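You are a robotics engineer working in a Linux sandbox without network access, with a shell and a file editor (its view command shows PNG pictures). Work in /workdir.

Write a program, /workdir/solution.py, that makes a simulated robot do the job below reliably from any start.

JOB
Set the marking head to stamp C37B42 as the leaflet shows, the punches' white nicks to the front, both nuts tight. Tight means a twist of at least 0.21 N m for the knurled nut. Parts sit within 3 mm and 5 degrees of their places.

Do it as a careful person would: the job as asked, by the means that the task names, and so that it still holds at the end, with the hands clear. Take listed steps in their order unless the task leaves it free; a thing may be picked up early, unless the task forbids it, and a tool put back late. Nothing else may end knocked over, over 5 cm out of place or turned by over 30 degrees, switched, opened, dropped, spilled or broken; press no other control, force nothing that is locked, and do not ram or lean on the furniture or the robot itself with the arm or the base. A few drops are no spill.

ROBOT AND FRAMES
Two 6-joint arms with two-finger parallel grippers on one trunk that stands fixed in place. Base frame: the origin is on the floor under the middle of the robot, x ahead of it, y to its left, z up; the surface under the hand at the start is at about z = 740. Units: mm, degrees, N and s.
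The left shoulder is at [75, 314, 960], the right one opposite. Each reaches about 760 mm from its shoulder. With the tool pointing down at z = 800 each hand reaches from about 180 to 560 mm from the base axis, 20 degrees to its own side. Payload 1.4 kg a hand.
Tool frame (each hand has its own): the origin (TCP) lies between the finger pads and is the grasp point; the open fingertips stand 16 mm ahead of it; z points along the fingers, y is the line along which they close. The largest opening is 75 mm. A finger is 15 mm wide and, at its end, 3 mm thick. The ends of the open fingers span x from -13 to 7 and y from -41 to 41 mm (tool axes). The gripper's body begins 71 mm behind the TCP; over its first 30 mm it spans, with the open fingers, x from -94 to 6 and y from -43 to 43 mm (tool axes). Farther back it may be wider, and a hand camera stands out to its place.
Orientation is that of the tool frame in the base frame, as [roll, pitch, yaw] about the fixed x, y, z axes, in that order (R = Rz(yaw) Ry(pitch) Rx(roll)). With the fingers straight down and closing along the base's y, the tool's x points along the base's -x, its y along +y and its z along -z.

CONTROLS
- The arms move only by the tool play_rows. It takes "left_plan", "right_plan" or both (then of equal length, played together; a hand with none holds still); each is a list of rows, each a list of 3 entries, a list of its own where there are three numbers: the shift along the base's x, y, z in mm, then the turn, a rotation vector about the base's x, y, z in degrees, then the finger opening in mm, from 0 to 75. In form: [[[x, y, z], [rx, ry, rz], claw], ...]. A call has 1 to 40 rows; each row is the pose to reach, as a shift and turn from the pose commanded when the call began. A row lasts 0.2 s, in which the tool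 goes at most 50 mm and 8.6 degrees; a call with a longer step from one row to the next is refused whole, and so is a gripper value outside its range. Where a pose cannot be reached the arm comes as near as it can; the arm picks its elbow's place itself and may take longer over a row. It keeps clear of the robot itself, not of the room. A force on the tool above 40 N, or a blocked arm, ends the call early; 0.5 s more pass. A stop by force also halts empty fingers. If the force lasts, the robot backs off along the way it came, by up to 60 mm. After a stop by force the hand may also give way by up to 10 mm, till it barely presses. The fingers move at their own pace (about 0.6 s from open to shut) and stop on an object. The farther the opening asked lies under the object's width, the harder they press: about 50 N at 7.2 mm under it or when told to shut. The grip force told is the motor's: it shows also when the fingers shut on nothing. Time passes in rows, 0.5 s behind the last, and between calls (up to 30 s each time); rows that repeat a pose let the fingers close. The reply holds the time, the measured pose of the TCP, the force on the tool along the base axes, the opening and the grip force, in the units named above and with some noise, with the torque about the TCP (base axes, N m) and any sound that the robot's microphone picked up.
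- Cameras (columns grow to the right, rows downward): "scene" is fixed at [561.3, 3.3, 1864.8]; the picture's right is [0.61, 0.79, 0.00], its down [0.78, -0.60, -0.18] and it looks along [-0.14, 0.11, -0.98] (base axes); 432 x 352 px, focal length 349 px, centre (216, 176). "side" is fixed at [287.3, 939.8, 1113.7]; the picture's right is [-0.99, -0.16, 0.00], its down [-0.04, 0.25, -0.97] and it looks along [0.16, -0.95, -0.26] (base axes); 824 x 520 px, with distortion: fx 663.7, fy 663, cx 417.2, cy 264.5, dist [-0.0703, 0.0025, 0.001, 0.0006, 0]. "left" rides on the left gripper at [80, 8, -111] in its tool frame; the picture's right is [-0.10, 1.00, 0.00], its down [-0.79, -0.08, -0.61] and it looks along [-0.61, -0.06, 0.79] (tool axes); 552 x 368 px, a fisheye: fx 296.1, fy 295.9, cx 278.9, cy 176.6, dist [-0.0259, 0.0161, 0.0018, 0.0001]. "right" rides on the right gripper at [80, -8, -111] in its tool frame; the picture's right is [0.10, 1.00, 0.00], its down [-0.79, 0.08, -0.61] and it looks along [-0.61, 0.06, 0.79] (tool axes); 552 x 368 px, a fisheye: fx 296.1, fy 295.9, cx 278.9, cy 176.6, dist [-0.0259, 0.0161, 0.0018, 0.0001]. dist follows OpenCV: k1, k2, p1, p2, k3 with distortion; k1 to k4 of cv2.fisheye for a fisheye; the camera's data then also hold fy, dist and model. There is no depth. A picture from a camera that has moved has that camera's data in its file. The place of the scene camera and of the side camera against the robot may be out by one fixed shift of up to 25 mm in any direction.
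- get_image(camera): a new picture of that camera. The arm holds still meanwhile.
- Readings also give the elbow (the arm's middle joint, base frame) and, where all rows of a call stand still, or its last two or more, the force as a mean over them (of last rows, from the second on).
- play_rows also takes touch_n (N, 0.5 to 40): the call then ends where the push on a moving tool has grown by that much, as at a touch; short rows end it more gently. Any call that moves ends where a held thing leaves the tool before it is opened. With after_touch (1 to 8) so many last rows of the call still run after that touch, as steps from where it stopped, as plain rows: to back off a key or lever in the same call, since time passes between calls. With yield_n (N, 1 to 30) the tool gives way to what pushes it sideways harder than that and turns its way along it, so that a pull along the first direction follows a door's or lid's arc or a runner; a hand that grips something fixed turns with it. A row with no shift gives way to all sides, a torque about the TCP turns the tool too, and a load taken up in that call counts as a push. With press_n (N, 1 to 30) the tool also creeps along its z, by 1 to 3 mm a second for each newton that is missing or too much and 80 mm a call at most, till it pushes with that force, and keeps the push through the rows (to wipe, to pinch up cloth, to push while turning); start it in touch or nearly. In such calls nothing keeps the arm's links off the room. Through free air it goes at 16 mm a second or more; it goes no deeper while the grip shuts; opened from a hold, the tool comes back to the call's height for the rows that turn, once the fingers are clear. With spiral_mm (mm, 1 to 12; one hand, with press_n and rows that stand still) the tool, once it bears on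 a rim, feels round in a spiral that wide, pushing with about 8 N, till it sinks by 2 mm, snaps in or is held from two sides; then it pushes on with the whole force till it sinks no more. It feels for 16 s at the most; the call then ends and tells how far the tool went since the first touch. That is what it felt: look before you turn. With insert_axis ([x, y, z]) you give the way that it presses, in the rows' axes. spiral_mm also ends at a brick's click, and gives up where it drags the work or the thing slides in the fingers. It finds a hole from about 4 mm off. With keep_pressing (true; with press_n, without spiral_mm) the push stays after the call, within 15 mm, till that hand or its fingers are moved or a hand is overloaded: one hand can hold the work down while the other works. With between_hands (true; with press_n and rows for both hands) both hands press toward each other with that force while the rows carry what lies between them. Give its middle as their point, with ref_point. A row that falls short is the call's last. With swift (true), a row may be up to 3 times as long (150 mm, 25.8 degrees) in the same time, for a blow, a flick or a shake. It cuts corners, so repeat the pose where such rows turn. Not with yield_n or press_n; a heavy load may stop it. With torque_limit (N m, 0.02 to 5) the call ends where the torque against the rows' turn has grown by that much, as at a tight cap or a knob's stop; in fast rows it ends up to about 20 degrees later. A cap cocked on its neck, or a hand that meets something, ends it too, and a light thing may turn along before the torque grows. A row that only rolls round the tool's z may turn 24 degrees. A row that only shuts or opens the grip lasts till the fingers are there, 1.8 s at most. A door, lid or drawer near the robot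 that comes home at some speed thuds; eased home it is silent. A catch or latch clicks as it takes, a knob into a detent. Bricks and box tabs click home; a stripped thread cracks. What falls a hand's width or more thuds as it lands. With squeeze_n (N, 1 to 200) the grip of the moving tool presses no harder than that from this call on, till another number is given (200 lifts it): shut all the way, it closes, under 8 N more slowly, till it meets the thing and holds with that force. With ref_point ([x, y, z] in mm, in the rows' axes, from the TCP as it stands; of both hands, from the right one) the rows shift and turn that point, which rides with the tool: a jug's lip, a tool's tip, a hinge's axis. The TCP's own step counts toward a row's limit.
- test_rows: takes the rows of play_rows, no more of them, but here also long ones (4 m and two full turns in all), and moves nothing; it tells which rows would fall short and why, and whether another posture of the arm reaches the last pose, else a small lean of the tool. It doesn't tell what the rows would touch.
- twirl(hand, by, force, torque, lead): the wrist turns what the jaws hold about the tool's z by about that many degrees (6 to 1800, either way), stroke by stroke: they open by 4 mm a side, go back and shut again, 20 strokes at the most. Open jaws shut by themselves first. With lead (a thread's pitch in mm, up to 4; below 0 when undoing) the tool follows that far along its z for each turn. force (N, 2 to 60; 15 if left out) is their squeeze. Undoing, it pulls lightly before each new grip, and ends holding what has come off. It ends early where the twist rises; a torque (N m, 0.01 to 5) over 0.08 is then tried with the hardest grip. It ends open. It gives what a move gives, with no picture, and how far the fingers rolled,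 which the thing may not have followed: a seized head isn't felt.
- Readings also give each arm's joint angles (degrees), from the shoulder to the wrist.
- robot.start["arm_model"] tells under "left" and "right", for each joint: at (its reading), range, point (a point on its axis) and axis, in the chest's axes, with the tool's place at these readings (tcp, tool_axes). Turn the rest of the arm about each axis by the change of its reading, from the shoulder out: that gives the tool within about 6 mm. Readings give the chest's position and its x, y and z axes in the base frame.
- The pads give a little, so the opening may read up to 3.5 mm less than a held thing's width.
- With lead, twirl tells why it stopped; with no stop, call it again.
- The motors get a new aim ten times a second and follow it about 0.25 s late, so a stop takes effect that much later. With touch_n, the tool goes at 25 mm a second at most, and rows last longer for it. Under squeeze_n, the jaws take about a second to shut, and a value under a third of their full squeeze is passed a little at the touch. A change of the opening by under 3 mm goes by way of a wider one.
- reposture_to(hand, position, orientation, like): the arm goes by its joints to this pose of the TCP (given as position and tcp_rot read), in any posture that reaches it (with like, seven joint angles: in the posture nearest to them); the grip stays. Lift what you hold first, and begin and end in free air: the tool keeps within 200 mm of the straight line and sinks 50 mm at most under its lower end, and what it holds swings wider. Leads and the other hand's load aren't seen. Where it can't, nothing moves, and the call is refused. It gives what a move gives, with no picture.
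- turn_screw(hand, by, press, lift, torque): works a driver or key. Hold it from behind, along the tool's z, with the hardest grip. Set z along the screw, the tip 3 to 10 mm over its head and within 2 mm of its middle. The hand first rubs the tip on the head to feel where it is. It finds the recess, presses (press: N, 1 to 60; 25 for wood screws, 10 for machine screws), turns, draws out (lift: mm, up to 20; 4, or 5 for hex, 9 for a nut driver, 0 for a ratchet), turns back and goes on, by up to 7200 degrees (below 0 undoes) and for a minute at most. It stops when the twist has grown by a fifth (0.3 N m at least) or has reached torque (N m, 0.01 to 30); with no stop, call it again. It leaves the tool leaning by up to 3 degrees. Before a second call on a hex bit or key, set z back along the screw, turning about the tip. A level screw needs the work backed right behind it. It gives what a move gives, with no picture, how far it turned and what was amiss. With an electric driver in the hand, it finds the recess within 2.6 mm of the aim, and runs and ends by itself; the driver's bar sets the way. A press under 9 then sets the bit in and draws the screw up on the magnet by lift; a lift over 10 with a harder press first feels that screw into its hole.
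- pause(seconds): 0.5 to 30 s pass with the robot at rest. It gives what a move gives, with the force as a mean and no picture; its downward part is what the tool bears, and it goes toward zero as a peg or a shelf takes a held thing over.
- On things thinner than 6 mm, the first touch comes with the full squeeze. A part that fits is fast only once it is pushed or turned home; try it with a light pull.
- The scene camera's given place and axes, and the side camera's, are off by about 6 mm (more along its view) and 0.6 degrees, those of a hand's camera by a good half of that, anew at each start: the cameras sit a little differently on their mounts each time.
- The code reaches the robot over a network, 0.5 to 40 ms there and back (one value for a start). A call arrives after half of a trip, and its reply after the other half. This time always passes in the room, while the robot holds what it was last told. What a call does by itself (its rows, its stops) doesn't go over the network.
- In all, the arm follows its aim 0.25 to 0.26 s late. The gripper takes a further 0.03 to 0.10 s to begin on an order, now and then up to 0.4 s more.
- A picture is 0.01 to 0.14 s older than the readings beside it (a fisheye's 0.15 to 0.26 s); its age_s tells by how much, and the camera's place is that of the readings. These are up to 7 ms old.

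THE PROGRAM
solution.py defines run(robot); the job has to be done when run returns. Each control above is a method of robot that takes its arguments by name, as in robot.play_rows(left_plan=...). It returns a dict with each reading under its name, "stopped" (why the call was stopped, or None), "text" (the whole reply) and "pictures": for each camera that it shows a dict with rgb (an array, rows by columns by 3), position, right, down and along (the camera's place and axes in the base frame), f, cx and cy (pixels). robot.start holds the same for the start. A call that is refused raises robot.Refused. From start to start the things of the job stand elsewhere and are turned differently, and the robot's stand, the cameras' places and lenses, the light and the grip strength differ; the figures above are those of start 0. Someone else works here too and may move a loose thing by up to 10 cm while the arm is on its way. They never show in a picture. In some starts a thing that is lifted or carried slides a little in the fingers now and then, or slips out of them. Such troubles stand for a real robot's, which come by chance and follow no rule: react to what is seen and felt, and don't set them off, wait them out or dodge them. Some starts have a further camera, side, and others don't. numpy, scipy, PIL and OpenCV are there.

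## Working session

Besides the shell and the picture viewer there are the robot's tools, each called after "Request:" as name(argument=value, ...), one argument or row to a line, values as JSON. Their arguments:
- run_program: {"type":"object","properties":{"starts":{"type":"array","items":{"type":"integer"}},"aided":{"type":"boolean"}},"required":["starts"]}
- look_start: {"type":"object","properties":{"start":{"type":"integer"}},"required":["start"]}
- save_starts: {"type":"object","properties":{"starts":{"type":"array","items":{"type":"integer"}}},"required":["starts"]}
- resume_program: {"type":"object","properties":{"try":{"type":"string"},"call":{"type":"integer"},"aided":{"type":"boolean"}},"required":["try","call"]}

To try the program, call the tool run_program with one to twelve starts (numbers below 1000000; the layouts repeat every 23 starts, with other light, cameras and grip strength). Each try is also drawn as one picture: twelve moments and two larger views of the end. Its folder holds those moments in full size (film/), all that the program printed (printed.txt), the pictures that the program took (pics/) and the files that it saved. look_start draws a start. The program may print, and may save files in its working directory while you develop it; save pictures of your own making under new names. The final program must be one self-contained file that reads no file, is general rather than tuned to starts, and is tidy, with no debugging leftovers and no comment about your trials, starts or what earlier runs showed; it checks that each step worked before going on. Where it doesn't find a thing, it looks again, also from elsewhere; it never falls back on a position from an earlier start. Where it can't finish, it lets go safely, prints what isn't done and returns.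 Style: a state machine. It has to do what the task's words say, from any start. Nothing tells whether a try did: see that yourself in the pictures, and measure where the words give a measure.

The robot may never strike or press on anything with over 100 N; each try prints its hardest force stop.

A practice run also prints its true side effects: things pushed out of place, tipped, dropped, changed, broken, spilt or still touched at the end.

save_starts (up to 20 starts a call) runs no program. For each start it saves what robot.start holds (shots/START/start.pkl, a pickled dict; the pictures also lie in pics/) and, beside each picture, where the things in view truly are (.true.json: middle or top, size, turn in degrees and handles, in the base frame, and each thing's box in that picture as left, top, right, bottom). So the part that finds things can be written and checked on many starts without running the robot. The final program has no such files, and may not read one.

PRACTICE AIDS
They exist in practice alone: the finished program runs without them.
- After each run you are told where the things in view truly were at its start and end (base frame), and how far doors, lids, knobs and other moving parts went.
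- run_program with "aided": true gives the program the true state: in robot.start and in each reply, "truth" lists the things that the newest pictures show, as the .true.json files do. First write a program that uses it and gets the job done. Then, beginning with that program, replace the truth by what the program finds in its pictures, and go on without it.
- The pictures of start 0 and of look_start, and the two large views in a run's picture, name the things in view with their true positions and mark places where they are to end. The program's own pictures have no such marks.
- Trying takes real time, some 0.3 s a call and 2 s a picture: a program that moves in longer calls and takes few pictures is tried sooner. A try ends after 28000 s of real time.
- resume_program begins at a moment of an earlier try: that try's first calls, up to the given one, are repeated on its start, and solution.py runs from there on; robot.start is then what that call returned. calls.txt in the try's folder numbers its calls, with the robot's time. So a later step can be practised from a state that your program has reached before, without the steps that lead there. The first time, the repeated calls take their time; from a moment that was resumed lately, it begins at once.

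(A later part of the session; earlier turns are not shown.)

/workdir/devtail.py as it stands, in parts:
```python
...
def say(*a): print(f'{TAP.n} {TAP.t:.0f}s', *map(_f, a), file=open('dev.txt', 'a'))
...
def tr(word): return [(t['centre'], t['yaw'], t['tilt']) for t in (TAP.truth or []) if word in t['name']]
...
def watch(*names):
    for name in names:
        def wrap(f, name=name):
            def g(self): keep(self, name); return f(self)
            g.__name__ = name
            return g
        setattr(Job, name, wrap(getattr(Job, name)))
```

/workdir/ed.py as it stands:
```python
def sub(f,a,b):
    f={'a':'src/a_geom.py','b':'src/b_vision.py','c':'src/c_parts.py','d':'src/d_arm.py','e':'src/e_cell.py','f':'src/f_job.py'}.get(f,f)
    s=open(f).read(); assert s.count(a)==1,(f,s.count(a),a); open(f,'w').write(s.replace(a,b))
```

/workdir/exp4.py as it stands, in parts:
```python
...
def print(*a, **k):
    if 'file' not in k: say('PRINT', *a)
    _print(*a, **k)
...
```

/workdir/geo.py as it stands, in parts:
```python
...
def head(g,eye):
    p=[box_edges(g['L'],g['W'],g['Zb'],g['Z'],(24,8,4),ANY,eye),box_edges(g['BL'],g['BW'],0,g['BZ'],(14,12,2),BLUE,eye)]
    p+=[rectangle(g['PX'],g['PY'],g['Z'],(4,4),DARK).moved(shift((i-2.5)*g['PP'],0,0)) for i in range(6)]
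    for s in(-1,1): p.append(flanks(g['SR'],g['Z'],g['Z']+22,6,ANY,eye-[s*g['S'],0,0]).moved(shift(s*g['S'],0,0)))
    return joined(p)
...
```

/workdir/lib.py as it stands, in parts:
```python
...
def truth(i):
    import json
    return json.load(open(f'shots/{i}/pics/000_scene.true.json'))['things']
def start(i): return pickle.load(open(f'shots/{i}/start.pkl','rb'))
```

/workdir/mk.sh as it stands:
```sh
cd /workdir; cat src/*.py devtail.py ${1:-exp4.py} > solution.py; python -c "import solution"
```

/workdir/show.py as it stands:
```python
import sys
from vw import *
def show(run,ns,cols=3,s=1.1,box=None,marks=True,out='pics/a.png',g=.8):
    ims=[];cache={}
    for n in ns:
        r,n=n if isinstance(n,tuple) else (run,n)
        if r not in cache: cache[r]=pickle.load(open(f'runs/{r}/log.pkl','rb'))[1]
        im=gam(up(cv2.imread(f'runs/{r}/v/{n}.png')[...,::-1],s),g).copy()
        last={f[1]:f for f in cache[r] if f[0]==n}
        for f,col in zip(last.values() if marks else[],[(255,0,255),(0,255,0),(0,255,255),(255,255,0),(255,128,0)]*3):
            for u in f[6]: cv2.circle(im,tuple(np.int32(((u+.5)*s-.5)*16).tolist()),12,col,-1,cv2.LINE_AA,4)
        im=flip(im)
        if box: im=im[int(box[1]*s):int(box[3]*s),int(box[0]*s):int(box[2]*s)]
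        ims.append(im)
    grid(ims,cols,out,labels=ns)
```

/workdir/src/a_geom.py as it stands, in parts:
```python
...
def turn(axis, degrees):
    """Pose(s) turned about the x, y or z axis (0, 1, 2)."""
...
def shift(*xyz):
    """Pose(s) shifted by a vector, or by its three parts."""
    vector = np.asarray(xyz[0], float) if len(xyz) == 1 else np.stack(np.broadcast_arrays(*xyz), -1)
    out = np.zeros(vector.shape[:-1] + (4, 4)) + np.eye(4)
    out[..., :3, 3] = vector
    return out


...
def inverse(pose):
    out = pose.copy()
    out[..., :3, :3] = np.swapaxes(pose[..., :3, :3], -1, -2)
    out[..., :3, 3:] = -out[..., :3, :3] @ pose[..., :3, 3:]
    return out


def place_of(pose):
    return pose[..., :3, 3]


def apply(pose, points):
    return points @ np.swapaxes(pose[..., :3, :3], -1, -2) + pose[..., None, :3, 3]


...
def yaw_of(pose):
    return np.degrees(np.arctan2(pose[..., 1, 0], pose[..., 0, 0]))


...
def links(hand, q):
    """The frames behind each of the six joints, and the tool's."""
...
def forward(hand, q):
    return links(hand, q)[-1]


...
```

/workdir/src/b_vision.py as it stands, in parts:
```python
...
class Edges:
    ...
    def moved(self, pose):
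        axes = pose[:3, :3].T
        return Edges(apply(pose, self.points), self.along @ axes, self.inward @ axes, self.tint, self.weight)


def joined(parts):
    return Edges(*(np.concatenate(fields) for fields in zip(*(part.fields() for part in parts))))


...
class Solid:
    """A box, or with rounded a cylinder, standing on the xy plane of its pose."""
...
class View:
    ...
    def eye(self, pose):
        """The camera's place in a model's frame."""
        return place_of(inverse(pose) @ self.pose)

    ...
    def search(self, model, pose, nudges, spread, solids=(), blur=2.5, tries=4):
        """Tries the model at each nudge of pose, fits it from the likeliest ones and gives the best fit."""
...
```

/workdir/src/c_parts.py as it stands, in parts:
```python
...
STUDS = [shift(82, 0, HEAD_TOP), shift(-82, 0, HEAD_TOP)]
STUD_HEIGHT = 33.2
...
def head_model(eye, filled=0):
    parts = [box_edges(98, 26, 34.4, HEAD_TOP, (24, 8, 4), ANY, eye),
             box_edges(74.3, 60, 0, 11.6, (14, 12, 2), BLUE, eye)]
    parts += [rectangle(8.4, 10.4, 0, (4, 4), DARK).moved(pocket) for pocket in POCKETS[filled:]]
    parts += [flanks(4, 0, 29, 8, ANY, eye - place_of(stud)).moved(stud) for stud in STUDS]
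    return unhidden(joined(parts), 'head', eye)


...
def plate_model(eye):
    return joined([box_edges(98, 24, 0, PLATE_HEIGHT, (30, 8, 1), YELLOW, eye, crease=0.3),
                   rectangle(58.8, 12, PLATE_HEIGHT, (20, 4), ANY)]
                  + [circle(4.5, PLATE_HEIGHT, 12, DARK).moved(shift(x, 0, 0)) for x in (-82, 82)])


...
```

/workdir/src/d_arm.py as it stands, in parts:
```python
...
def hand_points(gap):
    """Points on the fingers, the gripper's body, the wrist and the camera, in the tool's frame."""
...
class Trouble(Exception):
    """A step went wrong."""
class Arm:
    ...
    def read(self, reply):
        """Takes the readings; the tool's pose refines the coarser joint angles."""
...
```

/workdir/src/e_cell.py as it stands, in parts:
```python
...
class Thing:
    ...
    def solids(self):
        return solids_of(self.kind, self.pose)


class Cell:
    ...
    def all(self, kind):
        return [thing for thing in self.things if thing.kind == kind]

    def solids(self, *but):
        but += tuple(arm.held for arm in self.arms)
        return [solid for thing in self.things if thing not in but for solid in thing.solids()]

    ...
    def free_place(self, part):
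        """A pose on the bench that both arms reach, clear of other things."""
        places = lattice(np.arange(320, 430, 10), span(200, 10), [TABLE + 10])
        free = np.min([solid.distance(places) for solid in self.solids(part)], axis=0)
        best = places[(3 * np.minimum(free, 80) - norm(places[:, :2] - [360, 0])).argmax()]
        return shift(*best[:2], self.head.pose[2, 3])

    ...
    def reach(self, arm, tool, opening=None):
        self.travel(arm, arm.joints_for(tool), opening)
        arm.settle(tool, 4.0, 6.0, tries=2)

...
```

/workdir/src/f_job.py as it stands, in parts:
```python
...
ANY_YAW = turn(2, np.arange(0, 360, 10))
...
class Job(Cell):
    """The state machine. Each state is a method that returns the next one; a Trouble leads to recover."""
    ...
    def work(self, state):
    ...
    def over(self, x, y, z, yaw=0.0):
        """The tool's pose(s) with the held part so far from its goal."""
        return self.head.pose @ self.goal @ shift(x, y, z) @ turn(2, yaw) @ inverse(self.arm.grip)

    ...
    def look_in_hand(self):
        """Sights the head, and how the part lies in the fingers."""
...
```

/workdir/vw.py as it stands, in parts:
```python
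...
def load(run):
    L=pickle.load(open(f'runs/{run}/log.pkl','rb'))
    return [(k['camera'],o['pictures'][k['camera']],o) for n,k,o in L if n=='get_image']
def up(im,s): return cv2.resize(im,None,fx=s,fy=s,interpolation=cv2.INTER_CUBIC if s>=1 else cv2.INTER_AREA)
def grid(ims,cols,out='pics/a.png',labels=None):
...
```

View /workdir/runs/017_start0/film.png

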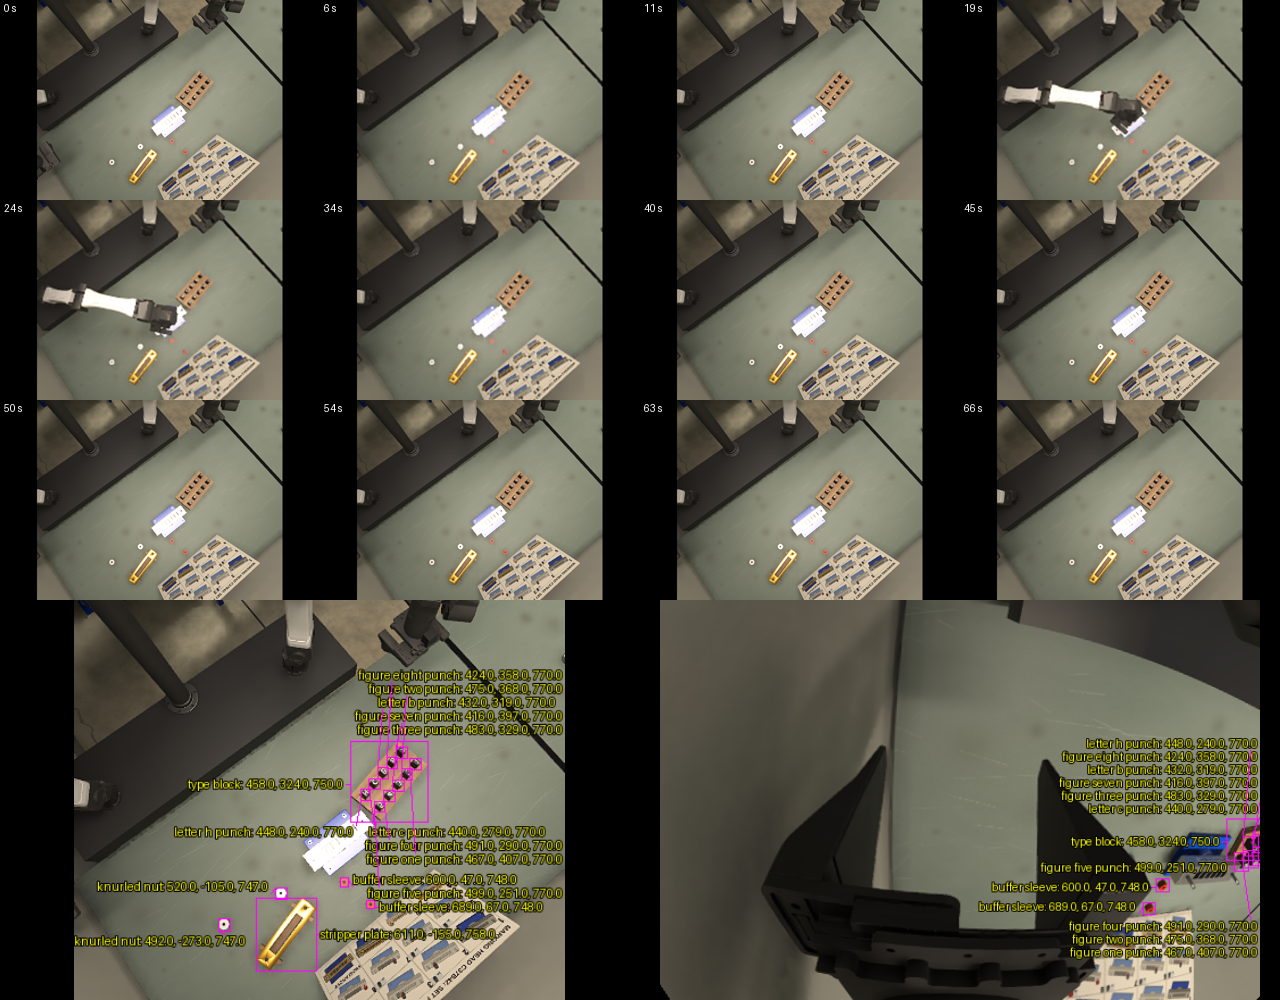

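```bash
cd /workdir && cat lib.py vw.py && python - <<'E'
from lib import *
for i in range(0,40):
    s=start(i); print(i, s['left_position'], s['left_joint angles'], s['right_position'], s['right_joint angles'], 'side' in s['pictures'])
E
```

```text
import glob as _g
exec(''.join(open(f).read() for f in sorted(_g.glob('/workdir/src/*.py'))))
from vw import *
def draw(v,E,s=2,im=None,col=(255,0,255)):
    im=up(v.rgb,s) if im is None else im
    for u in v.project(E.points): cv2.circle(im,tuple(np.int32(((u+.5)*s-.5)*16).tolist()),14,col,-1,cv2.LINE_AA,4)
    return im
def truth(i):
    import json
    return json.load(open(f'shots/{i}/pics/000_scene.true.json'))['things']
def start(i): return pickle.load(open(f'shots/{i}/start.pkl','rb'))
import pickle,cv2,numpy as np,glob
np.set_printoptions(precision=2,suppress=True,linewidth=190)
def load(run):
    L=pickle.load(open(f'runs/{run}/log.pkl','rb'))
    return [(k['camera'],o['pictures'][k['camera']],o) for n,k,o in L if n=='get_image']
def up(im,s): return cv2.resize(im,None,fx=s,fy=s,interpolation=cv2.INTER_CUBIC if s>=1 else cv2.INTER_AREA)
def grid(ims,cols,out='pics/a.png',labels=None):
    H=max(i.shape[0] for i in ims);W=max(i.shape[1] for i in ims);o=[]
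    for k,i in enumerate(ims):
        if i.ndim==2: i=np.dstack([i]*3)
        c=np.zeros((H,W,3),np.uint8);c[:i.shape[0],:i.shape[1]]=np.clip(i,0,255)
        if labels is not None: cv2.putText(c,str(labels[k]),(3,14),0,0.5,(255,255,0),1)
        o.append(c)
    while len(o)%cols:o.append(o[0]*0)
    cv2.imwrite(out,np.vstack([np.hstack(o[i:i+cols]) for i in range(0,len(o),cols)])[...,::-1])
def flip(im): return np.ascontiguousarray(im[::-1,::-1])
def gam(im,g=.6): return (255*(im/255.)**g).astype(np.uint8)
0 [229.0, 501.6, 998.9] [-43.1, 4.5, 0.0, 95.7, 79.6, 90.6, -42.9] [288.8, -421.1, 996.2] [-23.7, 5.8, 0.0, 94.8, 79.4, 90.5, -23.6] True
1 [252.9, 476.5, 998.3] [-36.4, 5.0, 0.0, 95.3, 79.5, 90.5, -36.2] [271.5, -448.9, 997.6] [-30.0, 5.0, 0.0, 95.4, 79.4, 90.6, -29.8] True
2 [325.3, 224.9, 1000.0] [13.8, 10.0, 0.0, 89.1, 80.7, 90.3, 13.8] [290.2, -419.4, 998.0] [-23.1, 6.0, 0.0, 94.2, 79.9, 90.7, -23.2] True
3 [236.0, 489.8, 998.2] [-40.4, 3.9, 0.0, 96.5, 79.4, 90.7, -40.2] [283.6, -431.7, 998.8] [-26.0, 5.6, 0.0, 94.5, 79.7, 90.5, -25.7] True
4 [255.7, 473.7, 999.2] [-35.9, 4.9, 0.0, 95.1, 79.5, 90.1, -35.7] [310.8, -120.5, 999.5] [31.3, 16.4, 0.0, 81.4, 82.2, 89.7, 31.2] True
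5 [279.8, 440.2, 1028.9] [-27.7, 6.3, 0.0, 86.7, 86.5, 90.6, -27.6] [282.3, -178.5, 999.8] [24.3, 4.2, 0.0, 95.7, 79.7, 89.7, 24.4] True
6 [276.6, 447.9, 998.2] [-29.3, 5.9, 0.0, 94.3, 79.6, 90.5, -29.2] [296.4, -151.6, 1000.0] [27.7, 9.8, 0.0, 89.4, 80.6, 89.6, 27.5] True
7 [247.7, 482.4, 998.5] [-37.9, 4.6, 0.0, 95.6, 79.3, 90.6, -37.8] [276.2, -443.3, 997.1] [-28.5, 5.3, 0.0, 95.2, 79.2, 90.7, -28.3] True
8 [251.5, 476.8, 998.3] [-36.6, 4.6, 0.0, 95.6, 79.4, 90.5, -36.6] [272.5, -447.2, 998.8] [-29.6, 4.9, 0.0, 95.2, 79.6, 90.6, -29.3] True
9 [256.2, 472.1, 998.8] [-35.3, 4.8, 0.0, 95.3, 79.5, 90.5, -35.4] [298.6, -145.9, 1000.0] [28.4, 11.0, 0.0, 88.0, 80.9, 89.5, 27.8] True
10 [285.7, 427.4, 1019.2] [-25.0, 6.1, 0.0, 89.2, 84.6, 90.6, -24.8] [330.0, -217.2, 999.9] [14.6, 11.3, 0.0, 87.5, 80.8, 89.7, 14.6] True
11 [266.2, 461.0, 998.8] [-32.6, 5.4, 0.0, 94.7, 79.7, 90.3, -32.5] [259.0, -463.3, 994.5] [-33.6, 4.2, 0.0, 96.9, 78.6, 90.6, -33.5] True
12 [283.1, 435.0, 996.8] [-26.5, 5.6, 0.0, 94.9, 79.1, 90.6, -26.4] [343.7, -250.6, 999.7] [8.4, 13.4, 0.0, 85.2, 81.7, 89.6, 8.4] True
13 [278.2, 440.7, 997.0] [-28.1, 5.3, 0.0, 95.2, 79.2, 90.3, -28.0] [243.0, -479.8, 1032.4] [-38.0, 4.7, 0.0, 87.9, 87.3, 90.7, -37.8] True
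14 [265.9, 455.6, 1019.9] [-31.6, 5.1, 0.0, 90.1, 84.4, 90.5, -31.4] [292.5, -159.0, 999.9] [26.8, 8.3, 0.0, 91.2, 80.4, 89.7, 26.7] True
15 [272.8, 453.7, 996.9] [-30.6, 5.7, 0.0, 94.8, 79.2, 90.5, -30.4] [254.9, -475.8, 999.0] [-36.1, 5.0, 0.0, 95.1, 79.5, 90.5, -35.9] True
16 [256.2, 470.2, 998.0] [-35.0, 4.7, 0.0, 95.6, 79.4, 90.5, -34.9] [304.0, -134.5, 999.7] [29.7, 13.4, 0.0, 85.2, 81.5, 89.6, 29.5] True
17 [261.3, 465.8, 998.3] [-33.7, 5.0, 0.0, 95.3, 79.4, 90.6, -33.4] [265.5, -463.6, 999.7] [-32.9, 5.4, 0.0, 94.5, 79.7, 90.7, -32.5] True
18 [228.2, 503.2, 998.6] [-43.4, 4.5, 0.0, 95.8, 79.4, 90.6, -43.3] [290.7, -420.3, 997.1] [-23.3, 5.9, 0.0, 94.5, 79.4, 90.7, -23.2] True
19 [264.9, 456.7, 998.5] [-32.1, 4.6, 0.0, 95.6, 79.5, 90.2, -31.9] [297.6, -152.1, 999.8] [27.8, 10.0, 0.0, 89.1, 80.7, 90.2, 27.7] True
20 [264.1, 456.0, 1029.6] [-31.8, 5.2, 0.0, 87.8, 86.6, 90.7, -31.8] [261.1, -469.4, 1030.2] [-34.6, 6.1, 0.0, 86.6, 86.8, 90.1, -34.6] True
21 [266.1, 459.5, 998.9] [-32.2, 5.3, 0.0, 94.8, 79.8, 90.5, -32.1] [258.1, -465.2, 1027.4] [-33.9, 5.1, 0.0, 88.4, 86.2, 90.7, -33.7] True
22 [289.4, 419.0, 997.9] [-23.2, 5.9, 0.0, 94.4, 79.8, 90.5, -23.2] [315.9, -238.1, 999.9] [11.6, 7.2, 0.0, 92.4, 80.1, 90.0, 11.6] True
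23 [327.0, 221.3, 999.8] [14.2, 10.7, 0.0, 88.4, 80.8, 90.0, 14.2] [264.3, -64.4, 1000.5] [43.3, 15.4, 0.0, 82.4, 81.9, 89.6, 43.1] True
24 [252.7, 475.7, 998.3] [-36.3, 4.7, 0.0, 95.5, 79.5, 90.5, -36.1] [274.0, -452.0, 998.5] [-30.3, 5.8, 0.0, 94.3, 79.7, 90.6, -30.1] True
25 [225.4, 499.6, 998.6] [-43.3, 3.5, 0.0, 96.7, 79.4, 90.6, -43.1] [262.9, -76.7, 1000.5] [42.2, 12.9, 0.0, 85.4, 81.1, 90.2, 42.2] True
26 [236.5, 490.6, 1025.8] [-40.4, 4.8, 0.0, 89.2, 85.7, 90.7, -40.2] [283.6, -431.6, 998.7] [-26.0, 5.6, 0.0, 94.5, 79.7, 90.5, -25.7] True
27 [254.3, 473.9, 998.9] [-35.8, 4.8, 0.0, 95.4, 79.6, 90.7, -35.6] [270.0, -451.0, 998.0] [-30.5, 4.8, 0.0, 95.5, 79.3, 90.5, -30.3] True
28 [280.4, 441.9, 998.2] [-28.0, 6.1, 0.0, 94.0, 79.8, 90.4, -27.9] [245.2, -118.6, 1031.1] [38.2, 5.0, 0.0, 87.7, 86.9, 89.6, 38.1] True
29 [274.3, 445.0, 997.5] [-29.0, 5.0, 0.0, 95.3, 79.3, 90.6, -28.9] [305.4, -135.3, 1000.1] [29.7, 13.3, 0.0, 85.0, 81.4, 90.2, 29.5] True
30 [247.2, 483.0, 998.0] [-37.9, 4.7, 0.0, 95.6, 79.3, 90.8, -37.8] [312.6, -119.2, 1000.2] [31.6, 16.6, 0.0, 80.8, 82.3, 90.4, 31.4] True
31 [251.6, 477.4, 998.8] [-36.6, 4.7, 0.0, 95.5, 79.4, 90.5, -36.6] [309.9, -121.3, 1000.1] [31.5, 16.6, 0.0, 81.0, 82.9, 90.5, 31.2] True
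32 [256.9, 472.6, 1024.4] [-35.3, 5.6, 0.0, 88.6, 85.4, 90.5, -35.4] [308.2, -124.0, 1000.2] [30.8, 15.3, 0.0, 82.5, 81.9, 89.4, 30.3] True
33 [286.3, 427.8, 997.2] [-25.0, 5.7, 0.0, 94.7, 79.3, 90.5, -24.8] [329.8, -217.2, 1000.2] [14.6, 11.2, 0.0, 87.6, 80.7, 89.7, 14.6] True
34 [263.5, 457.4, 999.0] [-32.3, 4.5, 0.0, 95.7, 79.6, 90.3, -32.2] [259.1, -463.5, 995.0] [-33.6, 4.3, 0.0, 96.8, 78.6, 90.6, -33.5] True
35 [282.8, 434.9, 1027.4] [-26.5, 6.4, 0.0, 87.0, 86.2, 90.6, -26.4] [317.4, -232.8, 999.8] [12.4, 8.3, 0.0, 91.3, 80.6, 89.6, 12.4] True
36 [278.7, 442.5, 998.4] [-28.3, 6.0, 0.0, 94.1, 79.9, 90.2, -28.3] [298.7, -149.6, 1026.7] [28.2, 11.4, 0.0, 81.2, 87.3, 90.3, 28.0] True
37 [267.7, 458.5, 998.4] [-31.9, 5.3, 0.0, 94.8, 79.5, 90.5, -31.6] [308.6, -128.5, 1000.3] [30.6, 14.8, 0.0, 83.2, 81.8, 90.3, 30.3] True
38 [270.1, 450.6, 1018.7] [-30.3, 5.4, 0.0, 90.1, 84.2, 90.6, -30.0] [254.3, -474.8, 998.6] [-36.0, 4.9, 0.0, 95.3, 79.5, 90.5, -35.8] True
39 [254.8, 468.0, 1029.2] [-34.8, 5.0, 0.0, 88.1, 86.6, 90.5, -34.7] [260.9, -81.3, 1000.0] [41.8, 12.4, 0.0, 86.2, 81.3, 90.2, 41.7] True
```

```bash
cd /workdir && python - <<'E'
from lib import *
for r in ('017_start0','017_start2'):
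    L,F=pickle.load(open(f'runs/{r}/log.pkl','rb'))
    for n,name,k,o in L:
        if o.get('stopped') and n<30: print(r,n,o['right_position'],o['right_joint angles'],o['right_force'])
grid([up(start(i)['pictures']['scene']['rgb'],.55) for i in list(range(0,20))+[23,25,24,26]],6,labels=list(range(20))+[23,25,24,26])
E
```

```text
017_start0 10 [225.4, -477.7, 996.7] [-39.8, 1.2, 0.0, 99.8, 79.9, 90.5, -41.7] [0.6, 0.6, 1.6]
017_start0 22 [246.7, -487.3, 991.8] [-38.5, 2.2, 0.0, 99.3, 75.4, 90.1, -42.9] [-1.1, 2.0, -1.3]
017_start0 26 [227.2, -479.5, 996.0] [-39.8, 0.9, 0.0, 100.1, 79.0, 90.4, -41.8] [1.8, -0.2, 1.0]
017_start2 10 [227.3, -477.7, 995.5] [-39.6, 1.5, 0.0, 99.7, 79.7, 90.4, -41.7] [3.4, -1.4, 2.6]
017_start2 23 [242.6, -487.3, 993.8] [-38.9, 1.6, 0.0, 99.5, 75.9, 90.3, -43.5] [0.2, 1.9, -0.5]
017_start2 27 [225.9, -477.8, 998.2] [-39.8, 1.1, 0.0, 99.5, 80.1, 90.4, -41.7] [1.6, -1.7, 1.3]
```

View /workdir/pics/a.png

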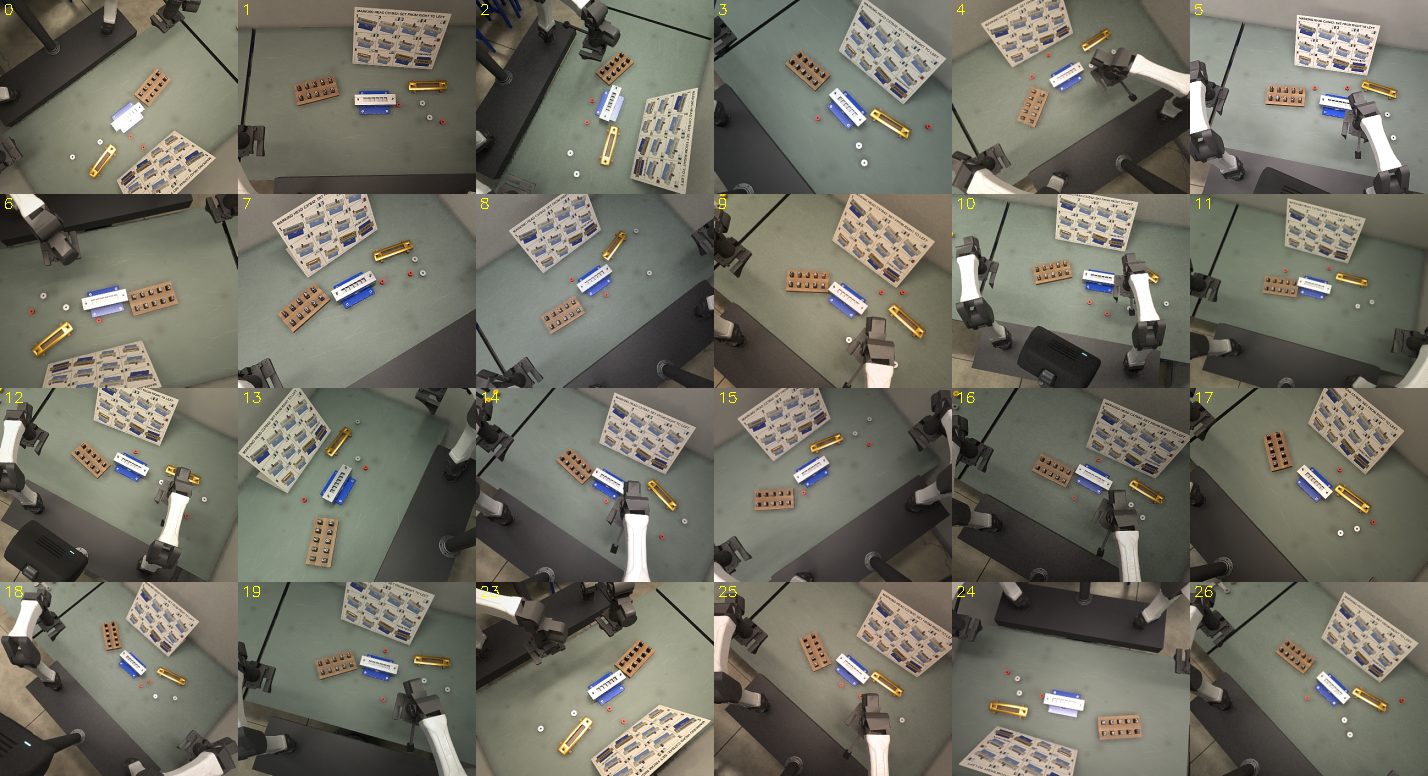

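```bash
cd /workdir && grep -n "" runs/017_start3/dev.txt | cut -d: -f2- | cut -c1-170 | sed -n '62,400p' | awk '!/stands nut/ || NR%3==0' | head -110
```

```text
195 328s plan sleeve right True lean 51.0 0 merit 0.57 0.99 [745.8 -304.6 734.0] 0 30
199 332s locate sleeve 18 0.99 82 [-0.4 -0.84 0.46 -0.04 0.44 0]
204 340s locate sleeve 5 0.73 82 [-1.7 0.08 0.42 -0.18 0.34 0]
205 341s take [0.73 82] [743.8 -305.4 734.9] error [0.48 0.44 -2.0 -0.05 0.2 -0.03] gap 20.7
210 351s look [0.96 100] part 0.83 51 [0.04 0.04 0.08 -0.08 0.04 0] rel [1.1 2.1 59.3 0.15 -0.31 -0.16]
214 357s look [0.98 117] part 0.81 52 [-0.01 0.02 0 -0.06 0.01 0] rel [-0.28 -0.21 41.1 0.07 -0.18 -0.21]
215 360s feel 0 [-0.66 -2.2 28.1 -0.56 0.08 0.09] depth 5.1
220 369s stands sleeve 1.0 68 -0.27
225 383s locate sleeve 30 0.9 82 [3.5 -2.7 -3.6 -0.19 0.4 0.01]
225 383s plan sleeve left True lean 18.0 0 merit 0.99 0.97 [391.0 63.4 736.4] -40 -10
229 389s locate sleeve 18 0.99 82 [0.83 -1.2 1.4 -0.12 0.18 -0.02]
233 395s locate sleeve 5 0.97 82 [-1.3 0.22 1 -0.79 0.05 -0.01]
234 396s take [0.97 82] [390.5 62.4 738.8] error [-0.54 -0.29 -0.78 0.01 -0.09 -0.07] gap 20.7
239 405s look [0.87 139] part 0.9 44 [-0.05 0.04 0.06 0.02 -0.02 -0] rel [-0.63 -1.7 56.1 -0.29 0.01 0.22]
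242 409s look [0.91 142] part 0.95 43 [-0.03 0.01 0.02 0.02 -0.01 -0] rel [1.2 -1.1 42.2 -0.21 0.06 -0.13]
243 412s feel 0 [0.66 1.6 33.9 0.48 -0.24 -0.06] depth -0.71
244 419s feel 2 [-0.06 -1.5 26.2 -0.43 -0.01 -0.18] depth 7.0
249 427s stands sleeve 0.93 73 -0.05
254 441s locate plate 30 0.98 180 [2.6 4.2 -4.2 -0.26 1.0 1.0]
254 441s plan plate right True lean 33.0 0 merit 0.98 0.95 [628.3 -175.7 749.9] 15 0
258 446s locate plate 18 0.94 180 [-0.87 1.0 -0.2 -0.13 0.83 0.27]
262 452s locate plate 5 0.92 161 [-0.18 -0.69 -0.15 -0.18 0.78 -0.19]
263 453s take [0.92 161] [627.2 -175.4 749.6] error [1.1 -0.11 -0.83 0.05 0.09 0.19] gap 38.6
268 463s look [0.98 73] part 0.89 153 [0 0.1 0.05 -0.24 0.12 -0.16] rel [-0.77 0.75 41.8 -0.06 -0.82 0.08]
273 470s look [0.95 88] part 0.92 153 [-0.02 0.01 -0.05 -0.22 -0 -0.03] rel [0.77 -0.68 23.5 0.05 -0.17 -0.03]
274 474s feel 0 [0.8 -1.0 15.9 -0.13 -0.15 0.05] depth 1.1
275 480s feel 2 [1.2 -0.55 9.1 -0.32 -0.51 -0.02] depth 7.4
280 487s stands plate 0.86 170 0.26
284 493s locate nut 30 0.65 82 [9.4 2.4 -9.7 -0.09 -0.71 -0.03]
284 493s locate nut 15 0.9 55 [5.6 1.3 -3.2 0.26 0.18 -0.01]
284 493s plan nut right True lean 21.0 0 merit 1 0.93 [418.8 -225.6 730.3] 10 60
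288 499s locate nut 18 0.88 82 [-1.5 0.56 7.5 -0.3 -0.09 -0.01]
292 504s locate nut 5 0.92 82 [0.5 -0.39 -0.14 -0.09 0.06 -0.01]
293 506s take [0.92 82] [417.8 -225.4 737.7] error [-0.47 -1.4 0.16 0.17 -0.1 0.11] gap 28.6
298 515s look [0.94 114] part 0.95 48 [-0.02 -0.1 -0.07 0.1 -0.01 -0] rel [0.8 -1.7 31.9 -0.33 -0.19 -0.16]
301 519s look [0.94 113] part 0.96 48 [-0.03 -0.04 0.01 0.07 -0.02 -0] rel [-0.56 0.73 18.0 0.07 -0.17 0.19]
302 522s feel 0 [-0.35 0.18 8.0 -0.04 -0.07 0.19] depth 1.2
304 529s pull 7.8 8.3
308 534s stands nut 0.77 82 8.4
308 534s screw right 21.0 95.0 -45.0
319 558s stands nut 0.83 82 8.1
341 606s stands nut 0.84 82 6.5
362 651s stands nut 0.93 82 5.1
383 697s stands nut 0.91 82 3.7
404 744s stands nut 0.9 82 2.5
421 780s twist 11.7 0.52 0.56 26.9
423 784s plan nut left True lean 33.0 0 merit 1 0.93 [449.1 -154.7 736.8] -50 10
428 803s locate nut 18 0.07 82 [-5.1 8.8 1.5 -0.02 -0.09 0]
428 803s PRINT Setback: the nut is not where it was.
433 820s locate nut 30 0.07 82 [7.0 -0.3 -0.06 0 -0 -0]
437 825s locate nut 30 0.15 82 [-23.3 27.2 -0.25 -0.16 -0.24 -0]
443 837s locate nut 30 0.58 82 [11.0 -0.62 -11.7 0.02 -0.41 -0]
443 837s plan nut left True lean 21.0 0 merit 1 0.93 [405.0 -116.6 728.3] -50 10
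448 854s locate nut 18 0.89 82 [-5.4 -2.0 11.3 0.2 0.41 0.01]
453 862s locate nut 5 0.98 82 [0.27 0.1 0.31 -0.09 0.19 0.01]
454 863s take [0.98 82] [399.9 -118.6 739.9] error [-0.75 0.4 -1.4 -0.09 -0.04 -0.17] gap 26.9
459 873s look [0.93 68] part 0.96 45 [-0.06 0.19 0.29 -0.04 -0.05 -0] rel [0.04 -1.6 32.4 -0.37 0.06 -0.29]
463 879s look [0.9 71] part 0.92 44 [-0.04 0.03 0.04 -0.02 -0.02 -0] rel [-0.05 0.38 16.4 -0.02 -0.2 -0.02]
464 882s feel 0 [0.15 -0.09 7.7 0.04 -0.16 -0.15] depth 1.5
466 889s pull 7.1 7.7
470 894s stands nut 0.89 82 8.1
470 894s screw left 18.0 45.0 -95.0
474 903s PRINT Setback: the nut is not seen on its stud.
480 910s stands nut 0.88 82 8.5
480 910s screw left 21.0 50.0 -100.0
484 918s PRINT Setback: the nut is not seen on its stud.
490 925s stands nut 0.82 82 8.7
490 925s screw left 18.0 45.0 -95.0
494 932s PRINT Setback: the nut is not seen on its stud.
504 944s screw left 21.0 50.0 -100.0
508 953s PRINT Setback: the nut is not seen on its stud.
514 960s screw left 21.0 50.0 -100.0
518 968s PRINT Setback: the nut is not seen on its stud.
524 975s screw left 18.0 45.0 -95.0
528 982s PRINT Setback: the nut is not seen on its stud.
534 989s screw left 18.0 45.0 -95.0
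538 996s PRINT Setback: the nut is not seen on its stud.
544 1003s screw left 18.0 45.0 -95.0
548 1010s PRINT Setback: the nut is not seen on its stud.
548 1010s PRINT Not done: nut.
548 1010s real 908 cpu 49 pics 115
```

```bash
cd /workdir && python - <<'E'
from show import *
show('017_start3',[474,484,470,284,443,('017_start1',168)],3,.9)
L,F=pickle.load(open('runs/017_start3/log.pkl','rb'))
for f in F:
    if f[0] in (474,484,470): print(f[0],f[1],f[4],f[5])
E
```

```text
470 head_model 0.9329896907216495 125
470 nut_model 0.8904109589041096 82
474 head_model 0.8285714285714286 22
474 head_model 0.8378378378378378 23
474 head_model 0.8285714285714286 22
484 head_model 0.8666666666666667 19
484 head_model 0.9333333333333333 19
484 head_model 0.9333333333333333 19
```

View /workdir/pics/a.png

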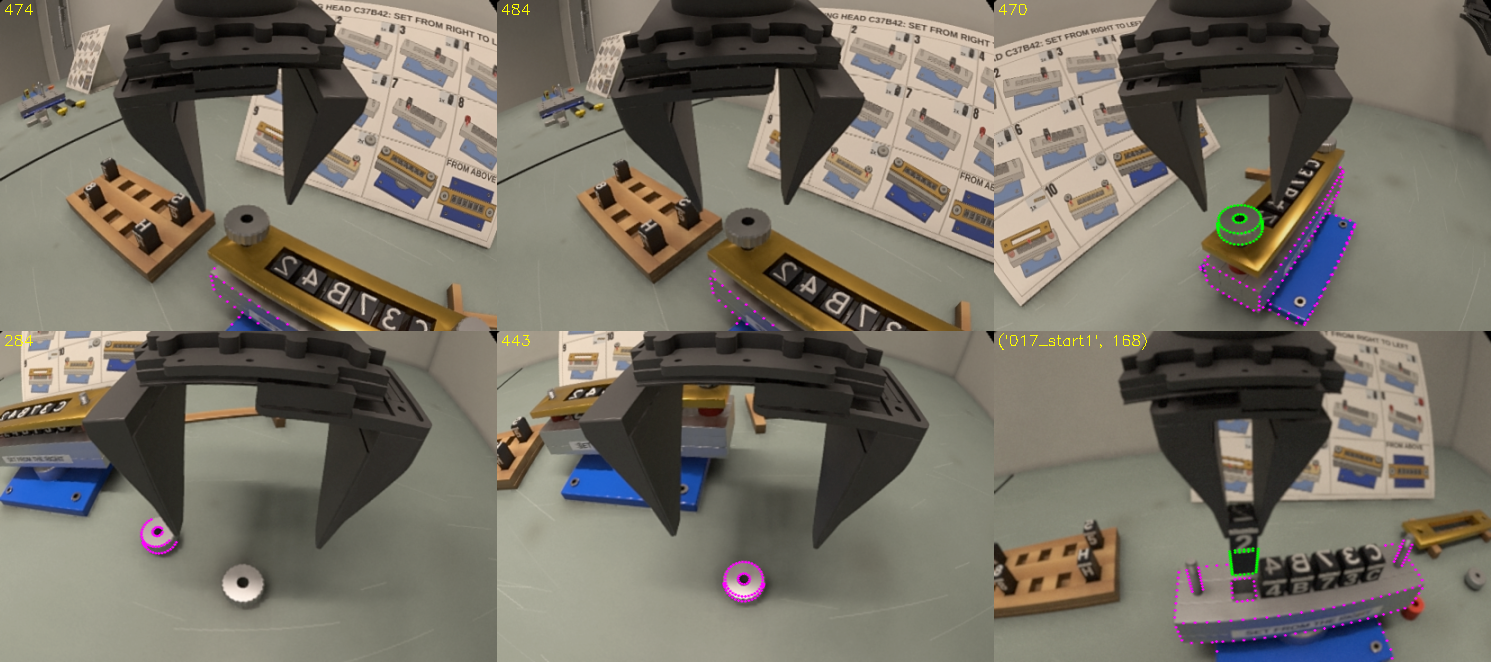

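```bash
cd /workdir && python - <<'E'
from lib import *
for q in ([-20,-12,112,80,90,-20],[-22,-15,110,85,90,0],[-22,-20,115,85,90,0],[-23,5.8,94.8,79.4,90,-23]):
    t=forward('right',np.array(q,float)); P=apply(t,hand_points(75)); print(q,place_of(t),P.min(0),P.max(0),place_of(links('right',q)[2]))
for i in range(23):
    T=truth(i); print(i,[ (t['name'][:9],int(t['centre'][0]),int(t['centre'][1])) for t in T if t['centre'][1]<-330], max(t['centre'][1] for t in T if 'punch' in t['name']))
E
```

```text
[-20, -12, 112, 80, 90, -20] [ 219.73 -374.15  994.48] [ 113.53 -436.65  977.98] [ 319.73 -311.65 1184.48] [  27.22 -288.07 1218.23]
[-22, -15, 110, 85, 90, 0] [ 205.54 -358.8  1013.12] [  97.29 -451.96  996.62] [ 316.11 -294.82 1203.12] [  15.19 -281.9  1215.  ]
[-22, -20, 115, 85, 90, 0] [ 185.17 -350.57 1006.2 ] [  76.92 -443.74  989.7 ] [ 295.74 -286.59 1196.2 ] [  -5.17 -273.67 1208.08]
[-23, 5.8, 94.8, 79.4, 90, -23] [ 290.8  -416.65  996.26] [ 184.6  -479.15  979.76] [ 390.8  -354.15 1186.26] [ 102.97 -318.24 1222.65]
0 [] 407.0
1 [] 375.0
2 [] 412.0
3 [] 362.0
4 [] 333.0
5 [('knurled n', 508, -367), ('knurled n', 388, -409)] 269.0
6 [('buffer sl', 476, -382)] 241.0
7 [] 364.0
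8 [('knurled n', 606, -371)] 326.0
9 [] 346.0
10 [('stripper ', 611, -332), ('knurled n', 438, -473), ('plate res', 611, -332)] 259.0
11 [('knurled n', 509, -360)] 280.0
12 [('buffer sl', 402, -395), ('knurled n', 530, -441)] 304.0
13 [('knurled n', 605, -443)] 296.0
14 [('buffer sl', 408, -374), ('knurled n', 541, -437)] 299.0
15 [('buffer sl', 461, -361), ('knurled n', 561, -331), ('knurled n', 588, -454)] 337.0
16 [] 292.0
17 [('buffer sl', 570, -338)] 350.0
18 [] 439.0
19 [('knurled n', 534, -386)] 307.0
20 [('buffer sl', 551, -359)] 347.0
21 [('buffer sl', 517, -409)] 353.0
22 [('buffer sl', 333, -356), ('knurled n', 562, -501)] 204.0
```

```bash
cd /workdir && python - <<'E'
from ed import sub
sub('e',"PARKED = np.array([-45.0, 0, 102, 76, 90, -45])","PARKED = np.array([-21.0, -12, 108, 84, 90, -21])")
sub('e',"""        return head_model(eye, sum(punch.seat is not None for punch in self.all('punch')))
""","""        \"\"\"The head as far as it is set; the fitted plate hides much of it, and stands in for that.\"\"\"
        parts = [head_model(eye, sum(punch.seat is not None for punch in self.all('punch')))]
        parts += [plate_model(apply(inverse(plate.seat), eye[None])[0]).moved(plate.seat)
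                  for plate in self.all('plate') if plate.home]
        return joined(parts)
""")
sub('e',"""        self.seen = False  # by a hand camera, where it lies now
""","""        self.seen = False  # by a hand camera, where it lies now
        self.home = False  # seen to be down on its seat
""")
sub('c',"""                + [Solid(pose @ stud, 4, 4, -2, STUD_HEIGHT, True) for stud in STUDS])""",
"""                + [Solid(pose @ stud, 4, 4, -2, STUD_HEIGHT, True) for stud in STUDS]
                + [Solid(pose @ shift(SIDE_WALL + 300, 0, 0), 300, 900, -100, 900)])""")
sub('c',"""LEAFLET_LEAN = turn(0, 60)
""","""LEAFLET_LEAN = turn(0, 60)
SIDE_WALL = 620.0  # from the bolted head to the bench's right end
""")
sub('f',"""        self.steps.pop(0)
""","""        self.steps.pop(0)
        self.part.home = True
""")
sub('f',"""    def bring(self):
        self.reach(self.arm, self.over(0, 0, self.how.entry * self.direct + 25))
        self.look_in_hand()
        return self.insert if self.direct else self.lay_down
""","""    def within_reach(self):
        \"\"\"Whether the goal can be reached with the part as it now lies in the fingers; if not, picks another.\"\"\"
        arm, how, part = self.arm, self.how, self.part
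        beside = self.all('punch') if part.kind in ('punch', 'plate') and self.direct else []
        low, rise = (how.release, how.entry - how.release + 25) if self.direct else (2, 25)
        if self.ease(arm, self.over(0, 0, [low]), how.width + 4, rise, self.solids(*beside))[0] > -0.1:
            return True
        goals = inverse(self.head.pose) @ self.free_place(part) @ ANY_YAW
        ease = self.ease(arm, self.head.pose @ goals @ shift(0, 0, 2) @ inverse(arm.grip), how.opening, 40, self.solids())
        if ease.max() <= 0:
            raise Trouble(f'the {part.name} cannot be set down')
        self.direct, self.goal = False, goals[np.where(ease > 0, ease - 0.01 * np.abs(yaw_of(goals)), -9).argmax()]
        return False

    def bring(self):
        self.within_reach()
        self.reach(self.arm, self.over(0, 0, self.how.entry * self.direct + 25))
        self.look_in_hand()
        return self.bring if not self.within_reach() else self.insert if self.direct else self.lay_down
""")
E
cat > exp4.py <<'E'
watch('find', 'plan', 'bring', 'insert', 'screw', 'recover', 'check')
_print = print
def print(*a, **k):
    if 'file' not in k:
        say('PRINT', *a)
        if a[0].startswith('Setback'):
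            if getattr(JOB, 'part', None):
                word = {'punch C': 'letter c', 'punch 3': 'three', 'punch 7': 'seven', 'punch B': 'letter b', 'punch 4': 'four', 'punch 2': 'two'}.get(JOB.part.name, JOB.part.name)
                say('TRUTH', tr(word))
            return
    _print(*a, **k)
def dev(robot):
    global JOB
    JOB = Job(robot)
    JOB.work(JOB.survey)
E
cat > st.py <<'E'
import sys,glob,re
for d in sorted(glob.glob(f'runs/{sys.argv[1]}_start*'),key=lambda s:int(s.split('start')[1])):
    L=open(d+'/dev.txt').read().splitlines()
    print('==',d[5:],int(d.split('start')[1])%23,L[-1],'feels',sum(' feel ' in l for l in L))
    cur='';last=''
    for l in L[:-1]:
        if ' plan ' in l: cur=' '.join(l.split()[3:6])
        if re.search('PRINT|SLID|CRASH|Error'+('|'+sys.argv[2] if len(sys.argv)>2 else ''),l) and 'head is set' not in l:
            t=l.split(' ',2)[-1]
            if t!=last: print('  ',cur,'|',l.replace('PRINT ','').replace('Setback: ','')[:130])
            last=t
E
sh mk.sh
```

```text
(no output)
```

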